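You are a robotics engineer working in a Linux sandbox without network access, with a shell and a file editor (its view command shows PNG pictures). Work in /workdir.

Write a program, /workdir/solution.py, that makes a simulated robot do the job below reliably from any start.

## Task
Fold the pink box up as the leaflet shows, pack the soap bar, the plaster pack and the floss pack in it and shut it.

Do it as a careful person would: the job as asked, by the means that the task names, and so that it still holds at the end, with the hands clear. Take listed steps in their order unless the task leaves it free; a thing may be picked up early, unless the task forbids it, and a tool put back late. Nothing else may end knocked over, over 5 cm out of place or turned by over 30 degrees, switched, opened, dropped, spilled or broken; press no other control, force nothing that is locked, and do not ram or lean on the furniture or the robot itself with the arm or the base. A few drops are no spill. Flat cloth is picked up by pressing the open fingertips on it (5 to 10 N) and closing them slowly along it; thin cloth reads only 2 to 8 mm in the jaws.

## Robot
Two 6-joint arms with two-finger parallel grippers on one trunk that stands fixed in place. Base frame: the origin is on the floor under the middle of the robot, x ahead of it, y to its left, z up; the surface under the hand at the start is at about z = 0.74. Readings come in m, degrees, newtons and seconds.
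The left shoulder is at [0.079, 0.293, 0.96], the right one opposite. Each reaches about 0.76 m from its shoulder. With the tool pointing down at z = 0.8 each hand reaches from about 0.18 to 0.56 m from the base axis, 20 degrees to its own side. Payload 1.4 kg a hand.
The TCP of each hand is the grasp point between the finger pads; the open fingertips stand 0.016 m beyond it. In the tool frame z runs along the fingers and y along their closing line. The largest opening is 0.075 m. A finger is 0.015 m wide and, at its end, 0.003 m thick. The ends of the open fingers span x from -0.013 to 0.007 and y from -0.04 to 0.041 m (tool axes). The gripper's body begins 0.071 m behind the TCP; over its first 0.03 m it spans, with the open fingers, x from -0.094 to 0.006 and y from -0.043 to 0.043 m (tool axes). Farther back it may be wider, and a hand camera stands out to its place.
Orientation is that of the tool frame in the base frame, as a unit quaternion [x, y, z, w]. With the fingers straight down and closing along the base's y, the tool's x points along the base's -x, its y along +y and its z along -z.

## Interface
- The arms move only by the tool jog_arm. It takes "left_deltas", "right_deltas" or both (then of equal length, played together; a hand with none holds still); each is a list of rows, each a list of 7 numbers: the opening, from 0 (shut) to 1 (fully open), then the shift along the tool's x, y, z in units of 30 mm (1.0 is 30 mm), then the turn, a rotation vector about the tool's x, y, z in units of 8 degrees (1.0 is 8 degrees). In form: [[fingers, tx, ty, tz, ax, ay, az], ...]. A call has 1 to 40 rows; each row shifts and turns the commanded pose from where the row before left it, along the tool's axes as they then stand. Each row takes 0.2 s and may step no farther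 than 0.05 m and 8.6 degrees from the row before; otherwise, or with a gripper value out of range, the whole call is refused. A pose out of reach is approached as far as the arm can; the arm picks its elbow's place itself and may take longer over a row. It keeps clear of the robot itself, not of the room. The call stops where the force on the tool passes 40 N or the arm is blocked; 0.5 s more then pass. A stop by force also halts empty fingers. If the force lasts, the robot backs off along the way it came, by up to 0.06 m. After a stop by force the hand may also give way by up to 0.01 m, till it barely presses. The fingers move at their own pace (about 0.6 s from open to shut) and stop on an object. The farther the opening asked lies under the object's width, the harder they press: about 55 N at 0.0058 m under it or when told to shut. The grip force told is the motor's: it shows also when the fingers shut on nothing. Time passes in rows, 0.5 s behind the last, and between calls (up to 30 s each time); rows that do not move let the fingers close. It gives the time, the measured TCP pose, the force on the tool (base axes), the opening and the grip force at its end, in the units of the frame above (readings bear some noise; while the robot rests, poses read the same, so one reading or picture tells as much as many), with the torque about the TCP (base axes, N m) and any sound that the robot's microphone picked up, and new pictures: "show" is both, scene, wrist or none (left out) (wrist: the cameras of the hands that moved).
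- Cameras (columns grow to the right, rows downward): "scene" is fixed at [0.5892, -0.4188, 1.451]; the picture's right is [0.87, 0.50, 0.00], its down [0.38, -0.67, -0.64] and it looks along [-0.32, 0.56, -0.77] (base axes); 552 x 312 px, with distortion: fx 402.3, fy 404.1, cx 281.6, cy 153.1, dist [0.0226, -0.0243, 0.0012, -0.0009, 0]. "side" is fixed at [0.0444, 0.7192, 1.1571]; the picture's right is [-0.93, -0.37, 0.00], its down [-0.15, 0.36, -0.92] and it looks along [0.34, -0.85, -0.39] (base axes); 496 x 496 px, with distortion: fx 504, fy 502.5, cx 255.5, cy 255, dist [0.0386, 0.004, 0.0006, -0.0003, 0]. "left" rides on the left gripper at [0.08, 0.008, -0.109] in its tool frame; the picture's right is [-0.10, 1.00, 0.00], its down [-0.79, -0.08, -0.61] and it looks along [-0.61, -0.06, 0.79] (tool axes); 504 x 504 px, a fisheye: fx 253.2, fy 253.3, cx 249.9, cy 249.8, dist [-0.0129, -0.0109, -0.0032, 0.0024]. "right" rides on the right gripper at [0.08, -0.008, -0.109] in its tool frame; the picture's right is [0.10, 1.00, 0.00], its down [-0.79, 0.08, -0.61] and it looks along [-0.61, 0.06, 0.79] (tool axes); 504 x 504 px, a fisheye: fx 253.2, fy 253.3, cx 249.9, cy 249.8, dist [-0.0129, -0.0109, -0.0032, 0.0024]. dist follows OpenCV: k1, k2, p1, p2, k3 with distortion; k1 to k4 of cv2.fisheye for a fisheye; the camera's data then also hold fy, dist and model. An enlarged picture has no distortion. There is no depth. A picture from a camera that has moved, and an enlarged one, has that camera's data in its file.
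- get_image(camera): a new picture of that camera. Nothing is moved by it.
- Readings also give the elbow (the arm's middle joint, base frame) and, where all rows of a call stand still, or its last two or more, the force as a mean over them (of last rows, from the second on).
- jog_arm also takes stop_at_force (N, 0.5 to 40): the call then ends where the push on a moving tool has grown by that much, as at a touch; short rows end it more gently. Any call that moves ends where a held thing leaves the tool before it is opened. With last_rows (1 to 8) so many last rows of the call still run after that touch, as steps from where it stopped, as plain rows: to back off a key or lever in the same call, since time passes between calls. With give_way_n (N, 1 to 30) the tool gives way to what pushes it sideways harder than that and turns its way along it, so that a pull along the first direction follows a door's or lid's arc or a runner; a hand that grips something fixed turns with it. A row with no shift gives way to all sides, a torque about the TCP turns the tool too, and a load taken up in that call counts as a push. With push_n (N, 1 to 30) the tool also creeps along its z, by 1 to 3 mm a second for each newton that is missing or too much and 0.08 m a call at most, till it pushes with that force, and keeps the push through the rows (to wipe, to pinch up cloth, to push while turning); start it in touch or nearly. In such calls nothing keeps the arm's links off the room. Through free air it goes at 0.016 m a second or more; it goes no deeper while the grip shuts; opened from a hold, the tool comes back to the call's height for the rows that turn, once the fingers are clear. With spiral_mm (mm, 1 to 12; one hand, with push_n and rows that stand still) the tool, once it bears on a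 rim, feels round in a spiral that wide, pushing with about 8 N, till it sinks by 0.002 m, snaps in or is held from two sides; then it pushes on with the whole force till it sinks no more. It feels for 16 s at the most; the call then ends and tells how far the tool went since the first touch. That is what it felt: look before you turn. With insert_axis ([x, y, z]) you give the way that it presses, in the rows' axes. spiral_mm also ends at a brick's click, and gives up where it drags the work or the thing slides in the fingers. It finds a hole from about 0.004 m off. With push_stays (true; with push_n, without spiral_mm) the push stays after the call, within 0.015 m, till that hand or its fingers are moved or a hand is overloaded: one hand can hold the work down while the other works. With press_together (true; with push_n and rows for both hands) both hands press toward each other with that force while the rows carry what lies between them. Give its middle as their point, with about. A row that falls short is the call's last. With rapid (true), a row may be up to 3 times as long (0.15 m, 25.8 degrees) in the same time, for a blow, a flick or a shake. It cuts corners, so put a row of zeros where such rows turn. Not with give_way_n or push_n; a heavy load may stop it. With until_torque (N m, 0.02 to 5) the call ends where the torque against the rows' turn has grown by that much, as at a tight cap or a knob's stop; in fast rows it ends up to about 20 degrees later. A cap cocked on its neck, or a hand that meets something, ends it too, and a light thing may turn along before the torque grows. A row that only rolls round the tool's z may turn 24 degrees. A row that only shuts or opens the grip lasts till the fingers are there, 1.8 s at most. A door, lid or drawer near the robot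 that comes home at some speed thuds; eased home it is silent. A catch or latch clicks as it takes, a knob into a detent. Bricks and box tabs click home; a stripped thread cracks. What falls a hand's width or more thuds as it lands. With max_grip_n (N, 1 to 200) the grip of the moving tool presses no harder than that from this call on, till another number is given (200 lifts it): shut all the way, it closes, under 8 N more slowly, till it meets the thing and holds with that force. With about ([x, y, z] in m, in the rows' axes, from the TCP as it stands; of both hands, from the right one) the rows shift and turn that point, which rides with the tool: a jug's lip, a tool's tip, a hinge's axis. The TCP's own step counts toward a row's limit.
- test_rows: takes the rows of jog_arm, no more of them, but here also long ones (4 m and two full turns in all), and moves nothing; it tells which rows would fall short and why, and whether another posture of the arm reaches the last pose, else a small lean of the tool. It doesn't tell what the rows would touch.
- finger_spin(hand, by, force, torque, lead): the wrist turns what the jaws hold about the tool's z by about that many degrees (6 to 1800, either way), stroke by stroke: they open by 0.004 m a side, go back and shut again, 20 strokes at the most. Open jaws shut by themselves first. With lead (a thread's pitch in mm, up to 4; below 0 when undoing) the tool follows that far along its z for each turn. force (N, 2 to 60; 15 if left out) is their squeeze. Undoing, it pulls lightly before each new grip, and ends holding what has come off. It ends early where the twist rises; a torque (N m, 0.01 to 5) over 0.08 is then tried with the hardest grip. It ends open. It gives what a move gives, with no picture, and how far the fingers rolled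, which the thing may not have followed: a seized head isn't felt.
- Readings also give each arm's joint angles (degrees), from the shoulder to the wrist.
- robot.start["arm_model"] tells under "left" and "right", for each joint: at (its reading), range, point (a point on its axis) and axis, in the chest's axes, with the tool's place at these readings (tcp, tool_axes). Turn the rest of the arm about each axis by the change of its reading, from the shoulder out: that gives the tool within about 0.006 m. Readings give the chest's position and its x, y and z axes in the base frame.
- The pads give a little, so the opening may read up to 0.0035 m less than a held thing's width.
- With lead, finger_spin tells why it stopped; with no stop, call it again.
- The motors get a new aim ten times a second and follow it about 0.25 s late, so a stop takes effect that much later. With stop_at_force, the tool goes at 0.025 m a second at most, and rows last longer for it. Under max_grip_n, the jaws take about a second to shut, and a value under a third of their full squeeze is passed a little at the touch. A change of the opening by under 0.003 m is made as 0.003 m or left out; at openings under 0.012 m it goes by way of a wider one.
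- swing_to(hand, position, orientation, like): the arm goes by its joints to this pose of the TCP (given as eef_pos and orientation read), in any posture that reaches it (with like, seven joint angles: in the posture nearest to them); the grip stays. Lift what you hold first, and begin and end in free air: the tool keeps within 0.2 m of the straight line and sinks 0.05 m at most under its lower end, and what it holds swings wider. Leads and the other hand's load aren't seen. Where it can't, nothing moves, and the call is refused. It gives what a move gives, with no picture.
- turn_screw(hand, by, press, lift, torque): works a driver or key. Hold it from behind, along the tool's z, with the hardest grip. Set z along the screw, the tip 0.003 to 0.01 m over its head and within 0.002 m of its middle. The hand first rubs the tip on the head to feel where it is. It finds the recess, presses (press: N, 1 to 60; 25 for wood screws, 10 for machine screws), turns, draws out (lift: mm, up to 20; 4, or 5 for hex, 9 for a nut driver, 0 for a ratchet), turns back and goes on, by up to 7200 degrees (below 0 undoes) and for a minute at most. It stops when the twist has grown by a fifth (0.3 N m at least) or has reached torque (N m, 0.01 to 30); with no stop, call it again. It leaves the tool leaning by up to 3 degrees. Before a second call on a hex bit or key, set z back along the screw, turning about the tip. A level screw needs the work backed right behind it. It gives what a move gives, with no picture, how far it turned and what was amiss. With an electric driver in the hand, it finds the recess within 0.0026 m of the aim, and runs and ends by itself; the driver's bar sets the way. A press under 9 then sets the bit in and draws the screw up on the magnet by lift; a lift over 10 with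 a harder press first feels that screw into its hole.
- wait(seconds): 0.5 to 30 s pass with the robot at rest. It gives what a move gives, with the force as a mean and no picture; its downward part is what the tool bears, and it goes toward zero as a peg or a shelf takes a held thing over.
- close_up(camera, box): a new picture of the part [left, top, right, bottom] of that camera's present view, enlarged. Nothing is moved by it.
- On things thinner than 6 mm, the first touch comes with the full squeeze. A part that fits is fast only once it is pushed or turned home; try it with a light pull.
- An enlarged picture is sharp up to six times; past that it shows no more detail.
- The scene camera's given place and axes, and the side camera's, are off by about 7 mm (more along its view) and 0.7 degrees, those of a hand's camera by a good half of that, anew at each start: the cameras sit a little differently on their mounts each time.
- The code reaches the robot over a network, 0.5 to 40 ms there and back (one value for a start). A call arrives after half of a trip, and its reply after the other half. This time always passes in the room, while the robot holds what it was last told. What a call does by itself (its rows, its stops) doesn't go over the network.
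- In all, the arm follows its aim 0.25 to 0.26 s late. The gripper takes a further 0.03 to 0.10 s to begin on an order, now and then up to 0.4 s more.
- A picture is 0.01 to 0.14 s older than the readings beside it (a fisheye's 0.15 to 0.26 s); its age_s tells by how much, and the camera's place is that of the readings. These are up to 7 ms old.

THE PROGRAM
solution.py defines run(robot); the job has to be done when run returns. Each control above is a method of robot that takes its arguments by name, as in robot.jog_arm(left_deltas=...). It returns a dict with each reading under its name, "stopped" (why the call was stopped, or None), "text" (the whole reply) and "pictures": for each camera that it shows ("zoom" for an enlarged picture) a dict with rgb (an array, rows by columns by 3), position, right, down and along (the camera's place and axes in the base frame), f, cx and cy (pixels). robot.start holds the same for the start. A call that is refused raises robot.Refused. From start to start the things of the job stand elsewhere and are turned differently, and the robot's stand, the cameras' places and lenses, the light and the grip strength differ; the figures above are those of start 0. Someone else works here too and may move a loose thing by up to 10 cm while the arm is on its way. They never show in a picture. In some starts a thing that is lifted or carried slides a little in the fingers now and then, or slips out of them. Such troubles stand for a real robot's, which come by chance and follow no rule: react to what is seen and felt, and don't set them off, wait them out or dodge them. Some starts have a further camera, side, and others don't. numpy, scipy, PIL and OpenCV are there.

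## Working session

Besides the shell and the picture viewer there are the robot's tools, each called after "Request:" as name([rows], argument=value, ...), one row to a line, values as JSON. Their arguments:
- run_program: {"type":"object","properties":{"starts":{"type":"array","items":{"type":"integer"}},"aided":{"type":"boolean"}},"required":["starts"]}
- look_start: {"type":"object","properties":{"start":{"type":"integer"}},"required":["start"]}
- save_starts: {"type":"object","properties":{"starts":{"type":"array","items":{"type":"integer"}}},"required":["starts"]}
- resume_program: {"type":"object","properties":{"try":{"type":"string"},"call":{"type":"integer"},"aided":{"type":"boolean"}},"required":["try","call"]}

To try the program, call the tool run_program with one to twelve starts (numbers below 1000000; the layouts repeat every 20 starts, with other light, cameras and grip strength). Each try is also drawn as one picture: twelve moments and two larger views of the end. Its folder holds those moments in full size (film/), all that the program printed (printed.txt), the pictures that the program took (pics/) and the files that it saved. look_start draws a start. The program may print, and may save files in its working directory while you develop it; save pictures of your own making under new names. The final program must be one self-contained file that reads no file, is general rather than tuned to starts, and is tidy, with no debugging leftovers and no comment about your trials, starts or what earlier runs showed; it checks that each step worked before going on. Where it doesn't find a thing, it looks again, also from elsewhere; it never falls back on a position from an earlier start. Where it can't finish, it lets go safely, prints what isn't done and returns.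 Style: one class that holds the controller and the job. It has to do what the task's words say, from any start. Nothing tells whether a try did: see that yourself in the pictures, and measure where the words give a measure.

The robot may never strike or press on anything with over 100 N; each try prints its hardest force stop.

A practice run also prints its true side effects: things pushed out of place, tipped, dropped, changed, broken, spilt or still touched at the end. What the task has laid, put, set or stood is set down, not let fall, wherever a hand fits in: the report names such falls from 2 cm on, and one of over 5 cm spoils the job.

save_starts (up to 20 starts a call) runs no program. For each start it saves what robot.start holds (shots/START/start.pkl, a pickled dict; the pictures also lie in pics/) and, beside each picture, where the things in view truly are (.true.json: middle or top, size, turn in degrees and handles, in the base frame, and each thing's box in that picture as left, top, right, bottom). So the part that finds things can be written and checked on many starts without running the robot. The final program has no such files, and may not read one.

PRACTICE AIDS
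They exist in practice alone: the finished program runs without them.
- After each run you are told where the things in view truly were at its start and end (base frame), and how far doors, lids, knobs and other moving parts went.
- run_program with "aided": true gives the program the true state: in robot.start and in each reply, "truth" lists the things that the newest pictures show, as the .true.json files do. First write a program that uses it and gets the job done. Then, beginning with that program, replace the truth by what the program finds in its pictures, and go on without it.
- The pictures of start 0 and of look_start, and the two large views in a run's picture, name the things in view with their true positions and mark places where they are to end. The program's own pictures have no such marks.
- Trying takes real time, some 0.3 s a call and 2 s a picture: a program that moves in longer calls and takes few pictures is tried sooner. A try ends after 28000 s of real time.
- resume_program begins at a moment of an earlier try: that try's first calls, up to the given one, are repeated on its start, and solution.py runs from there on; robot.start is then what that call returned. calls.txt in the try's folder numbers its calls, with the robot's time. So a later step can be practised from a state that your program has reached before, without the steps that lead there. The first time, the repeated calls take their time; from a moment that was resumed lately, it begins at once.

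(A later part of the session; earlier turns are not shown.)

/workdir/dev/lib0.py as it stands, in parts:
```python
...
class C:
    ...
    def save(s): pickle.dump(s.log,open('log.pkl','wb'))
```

Request:
run_program(starts=[230,231,232,233,234,235,236,237,238,239])

```text
start 230: the program ran to its end; ended at 1243 s after 773 calls; force stops 0; side effects: none; picture: runs/103_start230/film.png
truly, at the start (base frame, m): pink box middle [0.356, -0.039, 0.741], turned 28.0 degrees; soap bar middle [0.549, 0.044, 0.75], turned -102.0 degrees; pink box inside top [0.356, -0.038, 0.743], turned 28.0 degrees; plaster pack middle [0.561, -0.1, 0.749], turned -90.0 degrees; floss pack middle [0.492, -0.272, 0.749], turned 1.0 degrees; pink box left front ear middle [0.309, -0.186, 0.741], turned to -0.0 degrees (shut 90.0, open 0.0); pink box inner wall middle [0.432, -0.182, 0.741], turned to -0.0 degrees (shut 90.0, open 0.0); pink box wall top middle [0.419, -0.158, 0.741], turned to -0.0 degrees (shut 90.0, open 0.0); pink box front wall middle [0.406, -0.133, 0.741], turned to -0.0 degrees (shut 90.0, open 0.0); pink box left side middle [0.258, -0.092, 0.741], turned to 0.0 degrees (shut 90.0, open 0.0); pink box back wall middle [0.306, 0.054, 0.741], turned to -0.0 degrees (shut 90.0, open 0.0); pink box left back ear middle [0.209, 0.002, 0.741], turned to 0.0 degrees (shut 90.0, open 0.0); pink box lid middle [0.259, 0.144, 0.741], turned to -0.0 degrees (shut 90.0, open 0.0); pink box left lid wing middle [0.168, 0.099, 0.741], turned to 0.0 degrees (shut 90.0, open 0.0); pink box right back ear middle [0.405, 0.106, 0.741], turned to 0.0 degrees (shut 90.0, open 0.0); pink box right front ear middle [0.505, -0.082, 0.741], turned to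 -0.0 degrees (shut 90.0, open 0.0)
truly, at the end (base frame, m): pink box middle [0.364, -0.039, 0.741], turned 6.0 degrees; soap bar middle [0.356, 0.003, 0.753], turned 6.0 degrees; pink box inside top [0.364, -0.037, 0.743], turned 6.0 degrees; plaster pack middle [0.332, -0.071, 0.752], turned -174.0 degrees; floss pack middle [0.405, -0.062, 0.752], turned 6.0 degrees; thread guard middle [0.287, -0.537, 0.762], turned 0.0 degrees; thread guard middle [0.373, -0.537, 0.756], turned 0.0 degrees; teal t-shirt middle [0.445, 0.513, 0.762], its own corners (two of the hem, then the upper outer ends) [[0.389, 0.467, 0.756], [0.392, 0.499, 0.741], [0.448, 0.484, 0.741], [0.391, 0.616, 0.741]], the middle of its top edge [0.479, 0.528, 0.744], 23% lying open; guard board middle [0.33, -0.58, 0.752], turned -90.0 degrees; thread guard middle [0.287, -0.623, 0.762], turned 0.0 degrees; spare wheel middle [0.49, -0.52, 0.752], turned 0.0 degrees; thread guard middle [0.373, -0.623, 0.756], turned 0.0 degrees; pink box wall top middle [0.372, -0.117, 0.791], turned to 80.3 degrees (shut 90.0, open 0.0); pink box left front ear middle [0.315, -0.122, 0.766], turned to 89.6 degrees (shut 90.0, open 0.0); pink box front wall middle [0.373, -0.12, 0.766], turned to 89.5 degrees (shut 90.0, open 0.0); pink box inner wall middle [0.372, -0.113, 0.768], turned to 98.7 degrees (shut 90.0, open 0.0)
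truly, parts that move: pink box left front ear turns from 90 (shut) to 0 (open) degrees: -0 at the start, -4 to 163.3 on the way, 89.6 at the end; pink box inner wall turns from 90 (shut) to 0 (open) degrees: -0 at the start, -0.1 to 124.8 on the way, 98.7 at the end; pink box wall top turns from 90 (shut) to 0 (open) degrees: -0 at the start, -0 to 82.3 on the way, 80.3 at the end; pink box front wall turns from 90 (shut) to 0 (open) degrees: -0 at the start, -0.1 to 90.6 on the way, 89.5 at the end; pink box left side turns from 90 (shut) to 0 (open) degrees: 0 at the start, 0 to 136.5 on the way, 89.7 at the end; pink box back wall turns from 90 (shut) to 0 (open) degrees: -0 at the start, -1.7 to 90.7 on the way, 87.6 at the end; pink box left back ear turns from 90 (shut) to 0 (open) degrees: 0 at the start, -4 to 163.8 on the way, 89.7 at the end; pink box lid turns from 90 (shut) to 0 (open) degrees: -0 at the start, -1.5 to 94.9 on the way, 94.9 at the end
Mishap: the box is not where it was.
The box is folded, packed and shut.

start 231: the program ran to its end; ended at 1200 s after 721 calls; force stops 1, the hardest at 40 N; side effects: none; picture: runs/103_start231/film.png
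truly, at the start (base frame, m): pink box middle [0.471, 0.019, 0.741], turned 14.0 degrees; soap bar middle [0.65, 0.125, 0.75], turned -75.0 degrees; pink box inside top [0.471, 0.021, 0.743], turned 14.0 degrees; plaster pack middle [0.661, -0.05, 0.749], turned -90.0 degrees; floss pack middle [0.617, -0.254, 0.749], turned 51.0 degrees; pink box left front ear middle [0.389, -0.112, 0.741], turned to -0.0 degrees (shut 90.0, open 0.0); pink box left back ear middle [0.338, 0.095, 0.741], turned to 0.0 degrees (shut 90.0, open 0.0); pink box left lid wing middle [0.322, 0.199, 0.741], turned to 0.0 degrees (shut 90.0, open 0.0); pink box inner wall middle [0.51, -0.138, 0.741], turned to 0.0 degrees (shut 90.0, open 0.0); pink box back wall middle [0.445, 0.122, 0.741], turned to -0.0 degrees (shut 90.0, open 0.0); pink box wall top middle [0.504, -0.111, 0.741], turned to -0.0 degrees (shut 90.0, open 0.0); pink box lid middle [0.421, 0.22, 0.741], turned to 0.0 degrees (shut 90.0, open 0.0); pink box left side middle [0.363, -0.008, 0.741], turned to 0.0 degrees (shut 90.0, open 0.0); pink box front wall middle [0.497, -0.084, 0.741], turned to -0.0 degrees (shut 90.0, open 0.0); pink box lid flap middle [0.398, 0.314, 0.741], turned to 0.0 degrees (shut 90.0, open 0.0); pink box right lid wing middle [0.518, 0.248, 0.741], turned to 0.0 degrees (shut 90.0, open 0.0)
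truly, at the end (base frame, m): pink box middle [0.41, -0.047, 0.741], turned 14.0 degrees; soap bar middle [0.402, -0.009, 0.753], turned 14.0 degrees; pink box inside top [0.41, -0.046, 0.743], turned 14.0 degrees; plaster pack middle [0.381, -0.085, 0.752], turned -165.0 degrees; floss pack middle [0.451, -0.066, 0.752], turned 15.0 degrees; thread guard middle [0.387, -0.487, 0.762], turned 0.0 degrees; thread guard middle [0.387, -0.573, 0.762], turned 0.0 degrees; thread guard middle [0.473, -0.487, 0.756], turned 0.0 degrees; guard board middle [0.43, -0.53, 0.752], turned -90.0 degrees; thread guard middle [0.473, -0.573, 0.756], turned 0.0 degrees; pink box left front ear middle [0.374, -0.138, 0.766], turned to 89.6 degrees (shut 90.0, open 0.0); pink box wall top middle [0.43, -0.123, 0.791], turned to 80.7 degrees (shut 90.0, open 0.0); pink box front wall middle [0.431, -0.127, 0.766], turned to 89.5 degrees (shut 90.0, open 0.0); pink box inner wall middle [0.429, -0.12, 0.767], turned to 98.4 degrees (shut 90.0, open 0.0); teal t-shirt middle [0.545, 0.563, 0.762], its own corners (two of the hem, then the upper outer ends) [[0.489, 0.517, 0.756], [0.492, 0.549, 0.741], [0.548, 0.534, 0.741], [0.491, 0.666, 0.741]], the middle of its top edge [0.579, 0.578, 0.744], 23% lying open; pink box lid flap middle [0.428, -0.115, 0.764], turned to 84.8 degrees (shut 90.0, open 0.0)
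truly, parts that move: pink box left front ear turns from 90 (shut) to 0 (open) degrees: -0 at the start, -4.9 to 164.9 on the way, 89.6 at the end; pink box left back ear turns from 90 (shut) to 0 (open) degrees: 0 at the start, -4.9 to 161.1 on the way, 89.7 at the end; pink box left lid wing turns from 90 (shut) to 0 (open) degrees: 0 at the start, 0 to 154 on the way, 89.8 at the end; pink box inner wall turns from 90 (shut) to 0 (open) degrees: 0 at the start, -0.1 to 126.5 on the way, 98.4 at the end; pink box back wall turns from 90 (shut) to 0 (open) degrees: -0 at the start, -1.6 to 90.7 on the way, 87.6 at the end; pink box wall top turns from 90 (shut) to 0 (open) degrees: -0 at the start, -0.3 to 81.3 on the way, 80.7 at the end; pink box lid turns from 90 (shut) to 0 (open) degrees: 0 at the start, -4.5 to 94.9 on the way, 94.9 at the end; pink box left side turns from 90 (shut) to 0 (open) degrees: 0 at the start, 0 to 136.9 on the way, 89.7 at the end
The box is folded, packed and shut.

start 232: the program ran to its end; ended at 1041 s after 677 calls; force stops 0; side effects: none; picture: runs/103_start232/film.png
truly, at the start (base frame, m): pink box middle [0.296, -0.041, 0.741], turned -4.0 degrees; soap bar middle [0.505, 0.155, 0.75], turned -89.0 degrees; pink box inside top [0.296, -0.039, 0.743], turned -4.0 degrees; plaster pack middle [0.479, 0.058, 0.749], turned -95.0 degrees; floss pack middle [0.494, -0.128, 0.749], turned -88.0 degrees; pink box front wall middle [0.289, -0.147, 0.741], turned to -0.0 degrees (shut 90.0, open 0.0); pink box wall top middle [0.287, -0.175, 0.741], turned to -0.0 degrees (shut 90.0, open 0.0); pink box inner wall middle [0.285, -0.202, 0.741], turned to 0.0 degrees (shut 90.0, open 0.0);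 pink box right front ear middle [0.399, -0.156, 0.741], turned to -0.0 degrees (shut 90.0, open 0.0); pink box left front ear middle [0.178, -0.14, 0.741], turned to -0.0 degrees (shut 90.0, open 0.0); pink box right side middle [0.407, -0.049, 0.741], turned to 0.0 degrees (shut 90.0, open 0.0); teal t-shirt middle [0.395, 0.613, 0.762], its own corners (two of the hem, then the upper outer ends) [[0.339, 0.567, 0.756], [0.342, 0.599, 0.741], [0.398, 0.584, 0.741], [0.341, 0.716, 0.741]], the middle of its top edge [0.429, 0.628, 0.744], 23% lying open; pink box left side middle [0.185, -0.033, 0.741], turned to 0.0 degrees (shut 90.0, open 0.0); pink box lid flap middle [0.318, 0.262, 0.741], turned to 0.0 degrees (shut 90.0, open 0.0); pink box back wall middle [0.304, 0.065, 0.741], turned to -0.0 degrees (shut 90.0, open 0.0); pink box right back ear middle [0.415, 0.057, 0.741], turned to 0.0 degrees (shut 90.0, open 0.0)
truly, at the end (base frame, m): pink box middle [0.34, -0.059, 0.741], turned 0.0 degrees; soap bar middle [0.334, -0.016, 0.753], turned -1.0 degrees; pink box inside top [0.34, -0.057, 0.743], turned 0.0 degrees; plaster pack middle [0.304, -0.084, 0.752], turned 1.0 degrees; floss pack middle [0.377, -0.087, 0.752], turned -90.0 degrees; thread guard middle [0.323, -0.437, 0.756], turned 0.0 degrees; thread guard middle [0.237, -0.437, 0.762], turned 0.0 degrees; guard board middle [0.28, -0.48, 0.752], turned -90.0 degrees; thread guard middle [0.323, -0.523, 0.756], turned 0.0 degrees; thread guard middle [0.237, -0.523, 0.762], turned 0.0 degrees; spare wheel middle [0.44, -0.42, 0.752], turned 0.0 degrees; spare wheel middle [0.44, -0.545, 0.752], turned 0.0 degrees; pink box wall top middle [0.34, -0.137, 0.791], turned to 80.8 degrees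 (shut 90.0, open 0.0); teal t-shirt middle [0.395, 0.613, 0.762], its own corners (two of the hem, then the upper outer ends) [[0.339, 0.567, 0.756], [0.342, 0.599, 0.741], [0.398, 0.584, 0.741], [0.341, 0.716, 0.741]], the middle of its top edge [0.429, 0.628, 0.744], 23% lying open; pink box left front ear middle [0.282, -0.137, 0.766], turned to 89.6 degrees (shut 90.0, open 0.0); pink box front wall middle [0.34, -0.141, 0.766], turned to 89.5 degrees (shut 90.0, open 0.0)
truly, parts that move: pink box front wall turns from 90 (shut) to 0 (open) degrees: -0 at the start, -0.1 to 90.7 on the way, 89.5 at the end; pink box wall top turns from 90 (shut) to 0 (open) degrees: -0 at the start, -0.4 to 81.6 on the way, 80.8 at the end; pink box inner wall turns from 90 (shut) to 0 (open) degrees: 0 at the start, -0.1 to 126.1 on the way, 98.3 at the end; pink box right front ear turns from 90 (shut) to 0 (open) degrees: -0 at the start, -3.9 to 166.6 on the way, 89.6 at the end; pink box left front ear turns from 90 (shut) to 0 (open) degrees: -0 at the start, -5.6 to 168.7 on the way, 89.6 at the end; pink box right side turns from 90 (shut) to 0 (open) degrees: 0 at the start, 0 to 136.4 on the way, 91 at the end; pink box left side turns from 90 (shut) to 0 (open) degrees: 0 at the start, 0 to 137.2 on the way, 89.7 at the end; pink box lid flap turns from 90 (shut) to 0 (open) degrees: 0 at the start, -10.6 to 110.6 on the way, 84.9 at the end
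The box is folded, packed and shut.

start 233: the program ran to its end; ended at 1388 s after 819 calls; force stops 1, the hardest at 40 N; side effects: none; picture: runs/103_start233/film.png
truly, at the start (base frame, m): pink box middle [0.444, -0.187, 0.741], turned 15.0 degrees; soap bar middle [0.65, 0.018, 0.75], turned -101.0 degrees; pink box inside top [0.444, -0.185, 0.743], turned 15.0 degrees; plaster pack middle [0.644, 0.134, 0.749], turned 22.0 degrees; floss pack middle [0.633, -0.109, 0.749], turned -99.0 degrees; pink box left side middle [0.337, -0.217, 0.741], turned to 0.0 degrees (shut 90.0, open 0.0); pink box lid flap middle [0.363, 0.106, 0.741], turned to 0.0 degrees (shut 90.0, open 0.0); pink box lid middle [0.389, 0.013, 0.741], turned to -0.0 degrees (shut 90.0, open 0.0); pink box left lid wing middle [0.291, -0.011, 0.741], turned to 0.0 degrees (shut 90.0, open 0.0); pink box left front ear middle [0.366, -0.32, 0.741], turned to -0.0 degrees (shut 90.0, open 0.0); pink box left back ear middle [0.309, -0.115, 0.741], turned to 0.0 degrees (shut 90.0, open 0.0); pink box front wall middle [0.472, -0.29, 0.741], turned to -0.0 degrees (shut 90.0, open 0.0); pink box back wall middle [0.416, -0.085, 0.741], turned to -0.0 degrees (shut 90.0, open 0.0); pink box right lid wing middle [0.485, 0.043, 0.741], turned to 0.0 degrees (shut 90.0, open 0.0); pink box wall top middle [0.48, -0.316, 0.741], turned to -0.0 degrees (shut 90.0, open 0.0); pink box inner wall middle [0.487, -0.343, 0.741], turned to -0.0 degrees (shut 90.0, open 0.0)
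truly, at the end (base frame, m): pink box middle [0.406, -0.038, 0.741], turned 16.0 degrees; soap bar middle [0.393, 0.002, 0.753], turned 17.0 degrees; pink box inside top [0.406, -0.036, 0.743], turned 16.0 degrees; plaster pack middle [0.377, -0.076, 0.752], turned 14.0 degrees; floss pack middle [0.45, -0.053, 0.752], turned -72.0 degrees; thread guard middle [0.387, -0.537, 0.762], turned 0.0 degrees; thread guard middle [0.473, -0.537, 0.756], turned 0.0 degrees; guard board middle [0.43, -0.58, 0.752], turned -90.0 degrees; thread guard middle [0.387, -0.623, 0.762], turned 0.0 degrees; pink box left front ear middle [0.373, -0.129, 0.766], turned to 89.6 degrees (shut 90.0, open 0.0); pink box wall top middle [0.428, -0.114, 0.791], turned to 81.8 degrees (shut 90.0, open 0.0); teal t-shirt middle [0.545, 0.513, 0.762], its own corners (two of the hem, then the upper outer ends) [[0.489, 0.467, 0.756], [0.492, 0.499, 0.741], [0.548, 0.484, 0.741], [0.491, 0.616, 0.741]], the middle of its top edge [0.579, 0.528, 0.744], 23% lying open; pink box front wall middle [0.429, -0.117, 0.766], turned to 89.5 degrees (shut 90.0, open 0.0); thread guard middle [0.473, -0.623, 0.756], turned 0.0 degrees; pink box inner wall middle [0.427, -0.11, 0.767], turned to 97.3 degrees (shut 90.0, open 0.0); pink box lid flap middle [0.426, -0.106, 0.764], turned to 84.8 degrees (shut 90.0, open 0.0)
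truly, parts that move: pink box left side turns from 90 (shut) to 0 (open) degrees: 0 at the start, 0 to 136.5 on the way, 89.7 at the end; pink box lid flap turns from 90 (shut) to 0 (open) degrees: 0 at the start, -1.7 to 107.5 on the way, 84.8 at the end; pink box lid turns from 90 (shut) to 0 (open) degrees: -0 at the start, -5 to 94.9 on the way, 94.9 at the end; pink box left lid wing turns from 90 (shut) to 0 (open) degrees: 0 at the start, 0 to 154.4 on the way, 89.8 at the end; pink box left front ear turns from 90 (shut) to 0 (open) degrees: -0 at the start, -4.1 to 165.7 on the way, 89.6 at the end; pink box left back ear turns from 90 (shut) to 0 (open) degrees: 0 at the start, -4.1 to 163.6 on the way, 89.7 at the end; pink box front wall turns from 90 (shut) to 0 (open) degrees: -0 at the start, -0.1 to 90.8 on the way, 89.5 at the end; pink box back wall turns from 90 (shut) to 0 (open) degrees: -0 at the start, -1.6 to 90.7 on the way, 87.6 at the end
The box is folded, packed and shut.

start 234: the program ran to its end; ended at 994 s after 632 calls; force stops 0; side effects: none; picture: runs/103_start234/film.png
truly, at the start (base frame, m): pink box middle [0.302, -0.099, 0.741], turned -3.0 degrees; soap bar middle [0.496, 0.018, 0.75], turned -110.0 degrees; pink box inside top [0.302, -0.097, 0.743], turned -3.0 degrees; plaster pack middle [0.5, -0.128, 0.749], turned -101.0 degrees; floss pack middle [0.496, -0.24, 0.749], turned -105.0 degrees; pink box inner wall middle [0.292, -0.26, 0.741], turned to 0.0 degrees (shut 90.0, open 0.0); pink box wall top middle [0.294, -0.232, 0.741], turned to -0.0 degrees (shut 90.0, open 0.0); pink box back wall middle [0.309, 0.008, 0.741], turned to -0.0 degrees (shut 90.0, open 0.0); pink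 box front wall middle [0.296, -0.205, 0.741], turned to -0.0 degrees (shut 90.0, open 0.0); pink box left back ear middle [0.198, 0.014, 0.741], turned to 0.0 degrees (shut 90.0, open 0.0); pink box lid middle [0.315, 0.108, 0.741], turned to 0.0 degrees (shut 90.0, open 0.0); pink box left lid wing middle [0.214, 0.118, 0.741], turned to 0.0 degrees (shut 90.0, open 0.0); pink box right front ear middle [0.406, -0.213, 0.741], turned to -0.0 degrees (shut 90.0, open 0.0); pink box left front ear middle [0.185, -0.199, 0.741], turned to -0.0 degrees (shut 90.0, open 0.0); pink box left side middle [0.191, -0.092, 0.741], turned to 0.0 degrees (shut 90.0, open 0.0); pink box right back ear middle [0.419, 0.0, 0.741], turned to 0.0 degrees (shut 90.0, open 0.0)
truly, at the end (base frame, m): pink box middle [0.34, -0.06, 0.741], turned 2.0 degrees; soap bar middle [0.333, -0.019, 0.753], turned 3.0 degrees; pink box inside top [0.34, -0.058, 0.743], turned 2.0 degrees; plaster pack middle [0.308, -0.088, 0.752], turned -178.0 degrees; floss pack middle [0.378, -0.086, 0.752], turned -177.0 degrees; thread guard middle [0.323, -0.537, 0.756], turned 0.0 degrees; thread guard middle [0.237, -0.537, 0.762], turned 0.0 degrees; teal t-shirt middle [0.395, 0.513, 0.762], its own corners (two of the hem, then the upper outer ends) [[0.339, 0.467, 0.756], [0.342, 0.499, 0.741], [0.398, 0.484, 0.741], [0.341, 0.616, 0.741]], the middle of its top edge [0.429, 0.528, 0.744], 23% lying open; spare wheel middle [0.44, -0.52, 0.752], turned 0.0 degrees; guard board middle [0.28, -0.58, 0.752], turned -90.0 degrees; thread guard middle [0.323, -0.623, 0.756], turned 0.0 degrees; thread guard middle [0.237, -0.623, 0.762], turned 0.0 degrees; pink box wall top middle [0.343, -0.138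, 0.791], turned to 81.0 degrees (shut 90.0, open 0.0); pink box left front ear middle [0.286, -0.14, 0.766], turned to 89.6 degrees (shut 90.0, open 0.0); pink box front wall middle [0.343, -0.142, 0.766], turned to 89.5 degrees (shut 90.0, open 0.0); pink box inner wall middle [0.343, -0.134, 0.767], turned to 98.1 degrees (shut 90.0, open 0.0)
truly, parts that move: pink box inner wall turns from 90 (shut) to 0 (open) degrees: 0 at the start, 0 to 126.5 on the way, 98.1 at the end; pink box wall top turns from 90 (shut) to 0 (open) degrees: -0 at the start, -0.3 to 81.9 on the way, 81 at the end; pink box back wall turns from 90 (shut) to 0 (open) degrees: -0 at the start, -1.7 to 90.7 on the way, 87.6 at the end; pink box front wall turns from 90 (shut) to 0 (open) degrees: -0 at the start, -0.2 to 90.7 on the way, 89.5 at the end; pink box left back ear turns from 90 (shut) to 0 (open) degrees: 0 at the start, -5.4 to 159.3 on the way, 89.7 at the end; pink box lid turns from 90 (shut) to 0 (open) degrees: 0 at the start, -5.5 to 94.9 on the way, 94.9 at the end; pink box left lid wing turns from 90 (shut) to 0 (open) degrees: 0 at the start, 0 to 155 on the way, 90.6 at the end; pink box right front ear turns from 90 (shut) to 0 (open) degrees: -0 at the start, -2.6 to 165.9 on the way, 89.6 at the end
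The box is folded, packed and shut.

start 235: the program ran to its end; ended at 1233 s after 750 calls; force stops 0; side effects: none; picture: runs/103_start235/film.png
truly, at the start (base frame, m): pink box middle [0.427, -0.083, 0.741], turned 4.0 degrees; soap bar middle [0.649, 0.071, 0.75], turned -92.0 degrees; pink box inside top [0.427, -0.081, 0.743], turned 4.0 degrees; plaster pack middle [0.625, -0.111, 0.749], turned -117.0 degrees; floss pack middle [0.577, -0.261, 0.749], turned -77.0 degrees; pink box left lid wing middle [0.312, 0.12, 0.741], turned to 0.0 degrees (shut 90.0, open 0.0); pink box left back ear middle [0.309, 0.015, 0.741], turned to 0.0 degrees (shut 90.0, open 0.0); pink box lid middle [0.413, 0.124, 0.741], turned to 0.0 degrees (shut 90.0, open 0.0); pink box back wall middle [0.42, 0.023, 0.741], turned to -0.0 degrees (shut 90.0, open 0.0); pink box lid flap middle [0.406, 0.22, 0.741], turned to 0.0 degrees (shut 90.0, open 0.0); pink box left front ear middle [0.324, -0.197, 0.741], turned to -0.0 degrees (shut 90.0, open 0.0); pink box left side middle [0.316, -0.09, 0.741], turned to 0.0 degrees (shut 90.0, open 0.0); pink box right lid wing middle [0.513, 0.134, 0.741], turned to 0.0 degrees (shut 90.0, open 0.0); pink box front wall middle [0.434, -0.189, 0.741], turned to -0.0 degrees (shut 90.0, open 0.0); pink box wall top middle [0.436, -0.216, 0.741], turned to -0.0 degrees (shut 90.0, open 0.0); pink box right back ear middle [0.53, 0.031, 0.741], turned to 0.0 degrees (shut 90.0, open 0.0)
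truly, at the end (base frame, m): pink box middle [0.422, -0.037, 0.741], turned 12.0 degrees; soap bar middle [0.408, 0.003, 0.753], turned 13.0 degrees; pink box inside top [0.422, -0.035, 0.743], turned 12.0 degrees; plaster pack middle [0.389, -0.074, 0.752], turned -166.0 degrees; floss pack middle [0.461, -0.057, 0.752], turned 13.0 degrees; thread guard middle [0.387, -0.537, 0.762], turned 0.0 degrees; thread guard middle [0.473, -0.537, 0.756], turned 0.0 degrees; guard board middle [0.43, -0.58, 0.752], turned -90.0 degrees; thread guard middle [0.387, -0.623, 0.762], turned 0.0 degrees; pink box left front ear middle [0.383, -0.126, 0.766], turned to 89.6 degrees (shut 90.0, open 0.0); teal t-shirt middle [0.545, 0.513, 0.762], its own corners (two of the hem, then the upper outer ends) [[0.489, 0.467, 0.756], [0.492, 0.499, 0.741], [0.548, 0.484, 0.741], [0.491, 0.616, 0.741]], the middle of its top edge [0.579, 0.528, 0.744], 23% lying open; pink box wall top middle [0.439, -0.114, 0.791], turned to 81.5 degrees (shut 90.0, open 0.0); thread guard middle [0.473, -0.623, 0.756], turned 0.0 degrees; pink box front wall middle [0.44, -0.117, 0.766], turned to 89.5 degrees (shut 90.0, open 0.0); pink box inner wall middle [0.439, -0.11, 0.767], turned to 97.5 degrees (shut 90.0, open 0.0); pink box lid flap middle [0.438, -0.105, 0.764], turned to 84.8 degrees (shut 90.0, open 0.0)
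truly, parts that move: pink box left lid wing turns from 90 (shut) to 0 (open) degrees: 0 at the start, 0 to 154.4 on the way, 90 at the end; pink box left back ear turns from 90 (shut) to 0 (open) degrees: 0 at the start, -4.9 to 162.2 on the way, 89.7 at the end; pink box lid turns from 90 (shut) to 0 (open) degrees: 0 at the start, -9.8 to 94.9 on the way, 94.9 at the end; pink box back wall turns from 90 (shut) to 0 (open) degrees: -0 at the start, -1.7 to 90.7 on the way, 87.6 at the end; pink box lid flap turns from 90 (shut) to 0 (open) degrees: 0 at the start, -12.2 to 109.2 on the way, 84.8 at the end; pink box left front ear turns from 90 (shut) to 0 (open) degrees: -0 at the start, -4.9 to 166.3 on the way, 89.6 at the end; pink box left side turns from 90 (shut) to 0 (open) degrees: 0 at the start, 0 to 136.9 on the way, 89.7 at the end; pink box right lid wing turns from 90 (shut) to 0 (open) degrees: 0 at the start, 0 to 156.2 on the way, 90.7 at the end
The box is folded, packed and shut.

start 236: the program ran to its end; ended at 1137 s after 710 calls; force stops 1, the hardest at 40 N; side effects: none; picture: runs/103_start236/film.png
truly, at the start (base frame, m): pink box middle [0.351, 0.019, 0.741], turned 18.0 degrees; soap bar middle [0.552, 0.071, 0.75], turned -108.0 degrees; pink box inside top [0.351, 0.021, 0.743], turned 18.0 degrees; plaster pack middle [0.556, -0.09, 0.749], turned -88.0 degrees; floss pack middle [0.468, -0.211, 0.749], turned -110.0 degrees; pink box inner wall middle [0.401, -0.135, 0.741], turned to -0.0 degrees (shut 90.0, open 0.0); pink box wall top middle [0.392, -0.108, 0.741], turned to -0.0 degrees (shut 90.0, open 0.0); pink box left front ear middle [0.278, -0.117, 0.741], turned to -0.0 degrees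 (shut 90.0, open 0.0); pink box front wall middle [0.384, -0.082, 0.741], turned to -0.0 degrees (shut 90.0, open 0.0); pink box left back ear middle [0.213, 0.086, 0.741], turned to 0.0 degrees (shut 90.0, open 0.0); pink box back wall middle [0.319, 0.121, 0.741], turned to -0.0 degrees (shut 90.0, open 0.0); pink box right front ear middle [0.49, -0.049, 0.741], turned to -0.0 degrees (shut 90.0, open 0.0); pink box left side middle [0.245, -0.015, 0.741], turned to 0.0 degrees (shut 90.0, open 0.0); pink box left lid wing middle [0.191, 0.189, 0.741], turned to 0.0 degrees (shut 90.0, open 0.0); pink box lid middle [0.288, 0.217, 0.741], turned to -0.0 degrees (shut 90.0, open 0.0); pink box right back ear middle [0.425, 0.154, 0.741], turned to 0.0 degrees (shut 90.0, open 0.0)
truly, at the end (base frame, m): pink box middle [0.354, -0.041, 0.741], turned 4.0 degrees; soap bar middle [0.346, -0.001, 0.753], turned 4.0 degrees; pink box inside top [0.354, -0.04, 0.743], turned 4.0 degrees; plaster pack middle [0.323, -0.072, 0.752], turned -177.0 degrees; floss pack middle [0.392, -0.067, 0.752], turned -176.0 degrees; thread guard middle [0.287, -0.487, 0.762], turned 0.0 degrees; thread guard middle [0.373, -0.487, 0.756], turned 0.0 degrees; guard board middle [0.33, -0.53, 0.752], turned -90.0 degrees; thread guard middle [0.287, -0.573, 0.762], turned 0.0 degrees; thread guard middle [0.373, -0.573, 0.756], turned 0.0 degrees; spare wheel middle [0.49, -0.47, 0.752], turned 0.0 degrees; teal t-shirt middle [0.445, 0.563, 0.762], its own corners (two of the hem, then the upper outer ends) [[0.389, 0.517, 0.756], [0.392, 0.549, 0.741], [0.448, 0.534, 0.741], [0.391, 0.666, 0.741]], the middle of its top edge [0.479, 0.578, 0.744], 23% lying open; pink box wall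 top middle [0.359, -0.12, 0.791], turned to 81.6 degrees (shut 90.0, open 0.0); pink box left front ear middle [0.302, -0.123, 0.766], turned to 89.6 degrees (shut 90.0, open 0.0); pink box front wall middle [0.359, -0.123, 0.766], turned to 89.5 degrees (shut 90.0, open 0.0); pink box inner wall middle [0.359, -0.116, 0.767], turned to 97.5 degrees (shut 90.0, open 0.0)
truly, parts that move: pink box inner wall turns from 90 (shut) to 0 (open) degrees: -0 at the start, -0.1 to 126.4 on the way, 97.5 at the end; pink box wall top turns from 90 (shut) to 0 (open) degrees: -0 at the start, -0.2 to 82 on the way, 81.6 at the end; pink box left front ear turns from 90 (shut) to 0 (open) degrees: -0 at the start, -4.9 to 166 on the way, 89.6 at the end; pink box front wall turns from 90 (shut) to 0 (open) degrees: -0 at the start, -0.1 to 90.6 on the way, 89.5 at the end; pink box left back ear turns from 90 (shut) to 0 (open) degrees: 0 at the start, -4.9 to 161.8 on the way, 89.7 at the end; pink box back wall turns from 90 (shut) to 0 (open) degrees: -0 at the start, -1.7 to 90.7 on the way, 87.6 at the end; pink box right front ear turns from 90 (shut) to 0 (open) degrees: -0 at the start, -2.2 to 167.7 on the way, 89.6 at the end; pink box left side turns from 90 (shut) to 0 (open) degrees: 0 at the start, 0 to 136.9 on the way, 89.7 at the end
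The box is folded, packed and shut.

start 237: the program ran to its end; ended at 1136 s after 715 calls; force stops 0; side effects: none; picture: runs/103_start237/film.png
truly, at the start (base frame, m): pink box middle [0.322, -0.004, 0.741], turned 10.0 degrees; soap bar middle [0.502, 0.074, 0.75], turned -99.0 degrees; pink box inside top [0.322, -0.002, 0.743], turned 10.0 degrees; plaster pack middle [0.51, -0.026, 0.749], turned -94.0 degrees; floss pack middle [0.47, -0.231, 0.749], turned -68.0 degrees; pink box back wall middle [0.304, 0.101, 0.741], turned to -0.0 degrees (shut 90.0, open 0.0); pink box inner wall middle [0.349, -0.163, 0.741], turned to 0.0 degrees (shut 90.0, open 0.0); pink box wall top middle [0.345, -0.136, 0.741], turned to -0.0 degrees (shut 90.0, open 0.0); pink box right back ear middle [0.413, 0.119, 0.741], turned to 0.0 degrees (shut 90.0, open 0.0); pink box lid middle [0.287, 0.2, 0.741], turned to 0.0 degrees (shut 90.0, open 0.0); pink box front wall middle [0.34, -0.109, 0.741], turned to -0.0 degrees (shut 90.0, open 0.0); pink box left back ear middle [0.195, 0.081, 0.741], turned to 0.0 degrees (shut 90.0, open 0.0); pink box right lid wing middle [0.386, 0.221, 0.741], turned to 0.0 degrees (shut 90.0, open 0.0); pink box left front ear middle [0.231, -0.129, 0.741], turned to -0.0 degrees (shut 90.0, open 0.0); pink box right side middle [0.432, 0.015, 0.741], turned to 0.0 degrees (shut 90.0, open 0.0); pink box left lid wing middle [0.187, 0.186, 0.741], turned to 0.0 degrees (shut 90.0, open 0.0)
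truly, at the end (base frame, m): pink box middle [0.345, -0.045, 0.741], turned 4.0 degrees; soap bar middle [0.339, -0.005, 0.753], turned 4.0 degrees; pink box inside top [0.345, -0.043, 0.743], turned 4.0 degrees; plaster pack middle [0.31, -0.076, 0.752], turned -176.0 degrees; floss pack middle [0.38, -0.071, 0.752], turned 5.0 degrees; thread guard middle [0.323, -0.487, 0.756], turned 0.0 degrees; thread guard middle [0.237, -0.487, 0.762], turned 0.0 degrees; guard board middle [0.28, -0.53, 0.752], turned -90.0 degrees; spare wheel middle [0.44, -0.47, 0.752], turned 0.0 degrees; thread guard middle [0.323, -0.573, 0.756], turned 0.0 degrees; thread guard middle [0.237, -0.573, 0.762], turned 0.0 degrees; teal t-shirt middle [0.395, 0.563, 0.762], its own corners (two of the hem, then the upper outer ends) [[0.339, 0.517, 0.756], [0.342, 0.549, 0.741], [0.398, 0.534, 0.741], [0.341, 0.666, 0.741]], the middle of its top edge [0.429, 0.578, 0.744], 23% lying open; pink box wall top middle [0.351, -0.123, 0.791], turned to 79.7 degrees (shut 90.0, open 0.0); pink box left front ear middle [0.294, -0.127, 0.766], turned to 89.6 degrees (shut 90.0, open 0.0); spare wheel middle [0.44, -0.595, 0.752], turned 0.0 degrees; pink box front wall middle [0.351, -0.126, 0.766], turned to 89.5 degrees (shut 90.0, open 0.0)
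truly, parts that move: pink box back wall turns from 90 (shut) to 0 (open) degrees: -0 at the start, -1.6 to 90.6 on the way, 87.6 at the end; pink box inner wall turns from 90 (shut) to 0 (open) degrees: 0 at the start, -0.1 to 125.5 on the way, 99.3 at the end; pink box wall top turns from 90 (shut) to 0 (open) degrees: -0 at the start, -0.3 to 80.6 on the way, 79.7 at the end; pink box right back ear turns from 90 (shut) to 0 (open) degrees: 0 at the start, -2 to 163.6 on the way, 89.4 at the end; pink box lid turns from 90 (shut) to 0 (open) degrees: 0 at the start, -2.5 to 94.9 on the way, 94.9 at the end; pink box front wall turns from 90 (shut) to 0 (open) degrees: -0 at the start, -0.1 to 90.7 on the way, 89.5 at the end; pink box left back ear turns from 90 (shut) to 0 (open) degrees: 0 at the start, -4 to 159.8 on the way, 89.7 at the end; pink box right lid wing turns from 90 (shut) to 0 (open) degrees: 0 at the start, 0 to 156.4 on the way, 91.2 at the end
The box is folded, packed and shut.

start 238: the program ran to its end; ended at 1096 s after 693 calls; force stops 0; side effects: none; picture: runs/103_start238/film.png
truly, at the start (base frame, m): pink box middle [0.352, 0.038, 0.741], turned 6.0 degrees; soap bar middle [0.553, 0.132, 0.75], turned -90.0 degrees; pink box inside top [0.352, 0.039, 0.743], turned 6.0 degrees; plaster pack middle [0.556, 0.004, 0.749], turned -99.0 degrees; floss pack middle [0.537, -0.106, 0.749], turned -109.0 degrees; pink box back wall middle [0.341, 0.143, 0.741], turned to -0.0 degrees (shut 90.0, open 0.0); pink box left back ear middle [0.23, 0.131, 0.741], turned to 0.0 degrees (shut 90.0, open 0.0); pink box lid middle [0.33, 0.244, 0.741], turned to 0.0 degrees (shut 90.0, open 0.0); pink box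 inner wall middle [0.368, -0.123, 0.741], turned to 0.0 degrees (shut 90.0, open 0.0); pink box wall top middle [0.366, -0.096, 0.741], turned to -0.0 degrees (shut 90.0, open 0.0); pink box left front ear middle [0.252, -0.081, 0.741], turned to -0.0 degrees (shut 90.0, open 0.0); pink box left lid wing middle [0.23, 0.237, 0.741], turned to 0.0 degrees (shut 90.0, open 0.0); pink box front wall middle [0.363, -0.068, 0.741], turned to -0.0 degrees (shut 90.0, open 0.0); pink box left side middle [0.241, 0.026, 0.741], turned to 0.0 degrees (shut 90.0, open 0.0); pink box right back ear middle [0.451, 0.154, 0.741], turned to 0.0 degrees (shut 90.0, open 0.0); pink box right lid wing middle [0.43, 0.257, 0.741], turned to 0.0 degrees (shut 90.0, open 0.0)
truly, at the end (base frame, m): pink box middle [0.363, -0.044, 0.741], turned 5.0 degrees; soap bar middle [0.356, -0.005, 0.753], turned 5.0 degrees; pink box inside top [0.363, -0.042, 0.743], turned 5.0 degrees; plaster pack middle [0.329, -0.074, 0.752], turned -174.0 degrees; floss pack middle [0.403, -0.068, 0.752], turned -174.0 degrees; thread guard middle [0.287, -0.437, 0.762], turned 0.0 degrees; thread guard middle [0.373, -0.437, 0.756], turned 0.0 degrees; guard board middle [0.33, -0.48, 0.752], turned -90.0 degrees; thread guard middle [0.287, -0.523, 0.762], turned 0.0 degrees; thread guard middle [0.373, -0.523, 0.756], turned 0.0 degrees; spare wheel middle [0.49, -0.42, 0.752], turned 0.0 degrees; pink box wall top middle [0.371, -0.122, 0.791], turned to 79.5 degrees (shut 90.0, open 0.0); spare wheel middle [0.49, -0.545, 0.752], turned 0.0 degrees; pink box left front ear middle [0.314, -0.127, 0.766], turned to 89.6 degrees (shut 90.0, open 0.0); teal t-shirt middle [0.445, 0.613, 0.762], its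 own corners (two of the hem, then the upper outer ends) [[0.389, 0.567, 0.756], [0.392, 0.599, 0.741], [0.448, 0.584, 0.741], [0.391, 0.716, 0.741]], the middle of its top edge [0.479, 0.628, 0.744], 23% lying open; pink box front wall middle [0.371, -0.125, 0.766], turned to 89.5 degrees (shut 90.0, open 0.0)
truly, parts that move: pink box back wall turns from 90 (shut) to 0 (open) degrees: -0 at the start, -1.5 to 90.7 on the way, 87.6 at the end; pink box left back ear turns from 90 (shut) to 0 (open) degrees: 0 at the start, -4.7 to 163 on the way, 89.8 at the end; pink box lid turns from 90 (shut) to 0 (open) degrees: 0 at the start, -3 to 94.9 on the way, 94.9 at the end; pink box inner wall turns from 90 (shut) to 0 (open) degrees: 0 at the start, 0 to 126.8 on the way, 99.5 at the end; pink box wall top turns from 90 (shut) to 0 (open) degrees: -0 at the start, -0.4 to 80.7 on the way, 79.5 at the end; pink box left front ear turns from 90 (shut) to 0 (open) degrees: -0 at the start, -4.7 to 167 on the way, 89.6 at the end; pink box left lid wing turns from 90 (shut) to 0 (open) degrees: 0 at the start, 0 to 154.2 on the way, 89.9 at the end; pink box front wall turns from 90 (shut) to 0 (open) degrees: -0 at the start, -0.1 to 90.6 on the way, 89.5 at the end
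The box is folded, packed and shut.

start 239: the program ran to its end; ended at 1121 s after 705 calls; force stops 0; side effects: none; picture: runs/103_start239/film.png
truly, at the start (base frame, m): pink box middle [0.319, 0.059, 0.741], turned 11.0 degrees; soap bar middle [0.499, 0.205, 0.75], turned 111.0 degrees; pink box inside top [0.319, 0.061, 0.743], turned 11.0 degrees; plaster pack middle [0.512, 0.072, 0.749], turned -91.0 degrees; floss pack middle [0.508, -0.044, 0.749], turned -74.0 degrees; pink box back wall middle [0.299, 0.164, 0.741], turned to -0.0 degrees (shut 90.0, open 0.0); pink box left front ear middle [0.23, -0.067, 0.741], turned to -0.0 degrees (shut 90.0, open 0.0); pink box right back ear middle [0.408, 0.184, 0.741], turned to 0.0 degrees (shut 90.0, open 0.0); pink box front wall middle [0.339, -0.045, 0.741], turned to -0.0 degrees (shut 90.0, open 0.0); pink box wall top middle [0.344, -0.073, 0.741], turned to -0.0 degrees (shut 90.0, open 0.0); pink box inner wall middle [0.349, -0.1, 0.741], turned to 0.0 degrees (shut 90.0, open 0.0); pink box lid middle [0.28, 0.263, 0.741], turned to 0.0 degrees (shut 90.0, open 0.0); pink box right lid wing middle [0.378, 0.285, 0.741], turned to 0.0 degrees (shut 90.0, open 0.0); pink box left side middle [0.21, 0.038, 0.741], turned to 0.0 degrees (shut 90.0, open 0.0); pink box right side middle [0.428, 0.08, 0.741], turned to 0.0 degrees (shut 90.0, open 0.0); pink box left back ear middle [0.19, 0.142, 0.741], turned to 0.0 degrees (shut 90.0, open 0.0)
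truly, at the end (base frame, m): pink box middle [0.342, -0.037, 0.741], turned 6.0 degrees; soap bar middle [0.333, 0.006, 0.753], turned -174.0 degrees; pink box inside top [0.342, -0.035, 0.743], turned 6.0 degrees; plaster pack middle [0.31, -0.064, 0.752], turned 6.0 degrees; floss pack middle [0.382, -0.061, 0.752], turned -173.0 degrees; thread guard middle [0.323, -0.387, 0.756], turned 0.0 degrees; thread guard middle [0.237, -0.387, 0.762], turned 0.0 degrees; guard board middle [0.28, -0.43, 0.752], turned -90.0 degrees; thread guard middle [0.323, -0.473, 0.756], turned 0.0 degrees; thread guard middle [0.237, -0.473, 0.762], turned 0.0 degrees; spare wheel middle [0.44, -0.37, 0.752], turned 0.0 degrees; spare wheel middle [0.44, -0.495, 0.752], turned 0.0 degrees; pink box wall top middle [0.35, -0.115, 0.791], turned to 79.3 degrees (shut 90.0, open 0.0); pink box left front ear middle [0.293, -0.121, 0.766], turned to 89.6 degrees (shut 90.0, open 0.0); pink box front wall middle [0.351, -0.118, 0.766], turned to 89.5 degrees (shut 90.0, open 0.0); pink box inner wall middle [0.35, -0.111, 0.768], turned to 99.7 degrees (shut 90.0, open 0.0)
truly, parts that move: pink box back wall turns from 90 (shut) to 0 (open) degrees: -0 at the start, -1.6 to 90.7 on the way, 87.6 at the end; pink box left front ear turns from 90 (shut) to 0 (open) degrees: -0 at the start, -3.5 to 164.5 on the way, 89.6 at the end; pink box right back ear turns from 90 (shut) to 0 (open) degrees: 0 at the start, -2.7 to 166.5 on the way, 89.4 at the end; pink box front wall turns from 90 (shut) to 0 (open) degrees: -0 at the start, -0.1 to 90.8 on the way, 89.5 at the end; pink box wall top turns from 90 (shut) to 0 (open) degrees: -0 at the start, -0.4 to 80.4 on the way, 79.3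 at the end; pink box inner wall turns from 90 (shut) to 0 (open) degrees: 0 at the start, -0.1 to 124.6 on the way, 99.7 at the end; pink box lid turns from 90 (shut) to 0 (open) degrees: 0 at the start, -1.6 to 94.9 on the way, 94.9 at the end; pink box right lid wing turns from 90 (shut) to 0 (open) degrees: 0 at the start, 0 to 156.6 on the way, 91.3 at the end
The box is folded, packed and shut.
```

```bash
cd /workdir; cat > dev/endpics.py <<'E'
import sys,glob,json
from PIL import Image,ImageDraw
run=sys.argv[1];ims=[]
for d in sorted(glob.glob(f'runs/{run}_start*')):
    f=sorted(glob.glob(d+'/pics/*.png'),key=lambda p:int(p.split('/')[-1].split('_')[0]))
    f=[p for p in f if p.endswith(('left.png','right.png'))]
    im=Image.open(f[-1]).convert('RGB').resize((380,380));ImageDraw.Draw(im).text((5,5),d[5:],fill='yellow');ims.append(im)
M=Image.new('RGB',(380*5,380*((len(ims)+4)//5)))
for i,im in enumerate(ims):M.paste(im,(i%5*380,i//5*380))
M.save(f'/tmp/end{run}.png')
E
python3 dev/endpics.py 103
```

```text
(no output)
```

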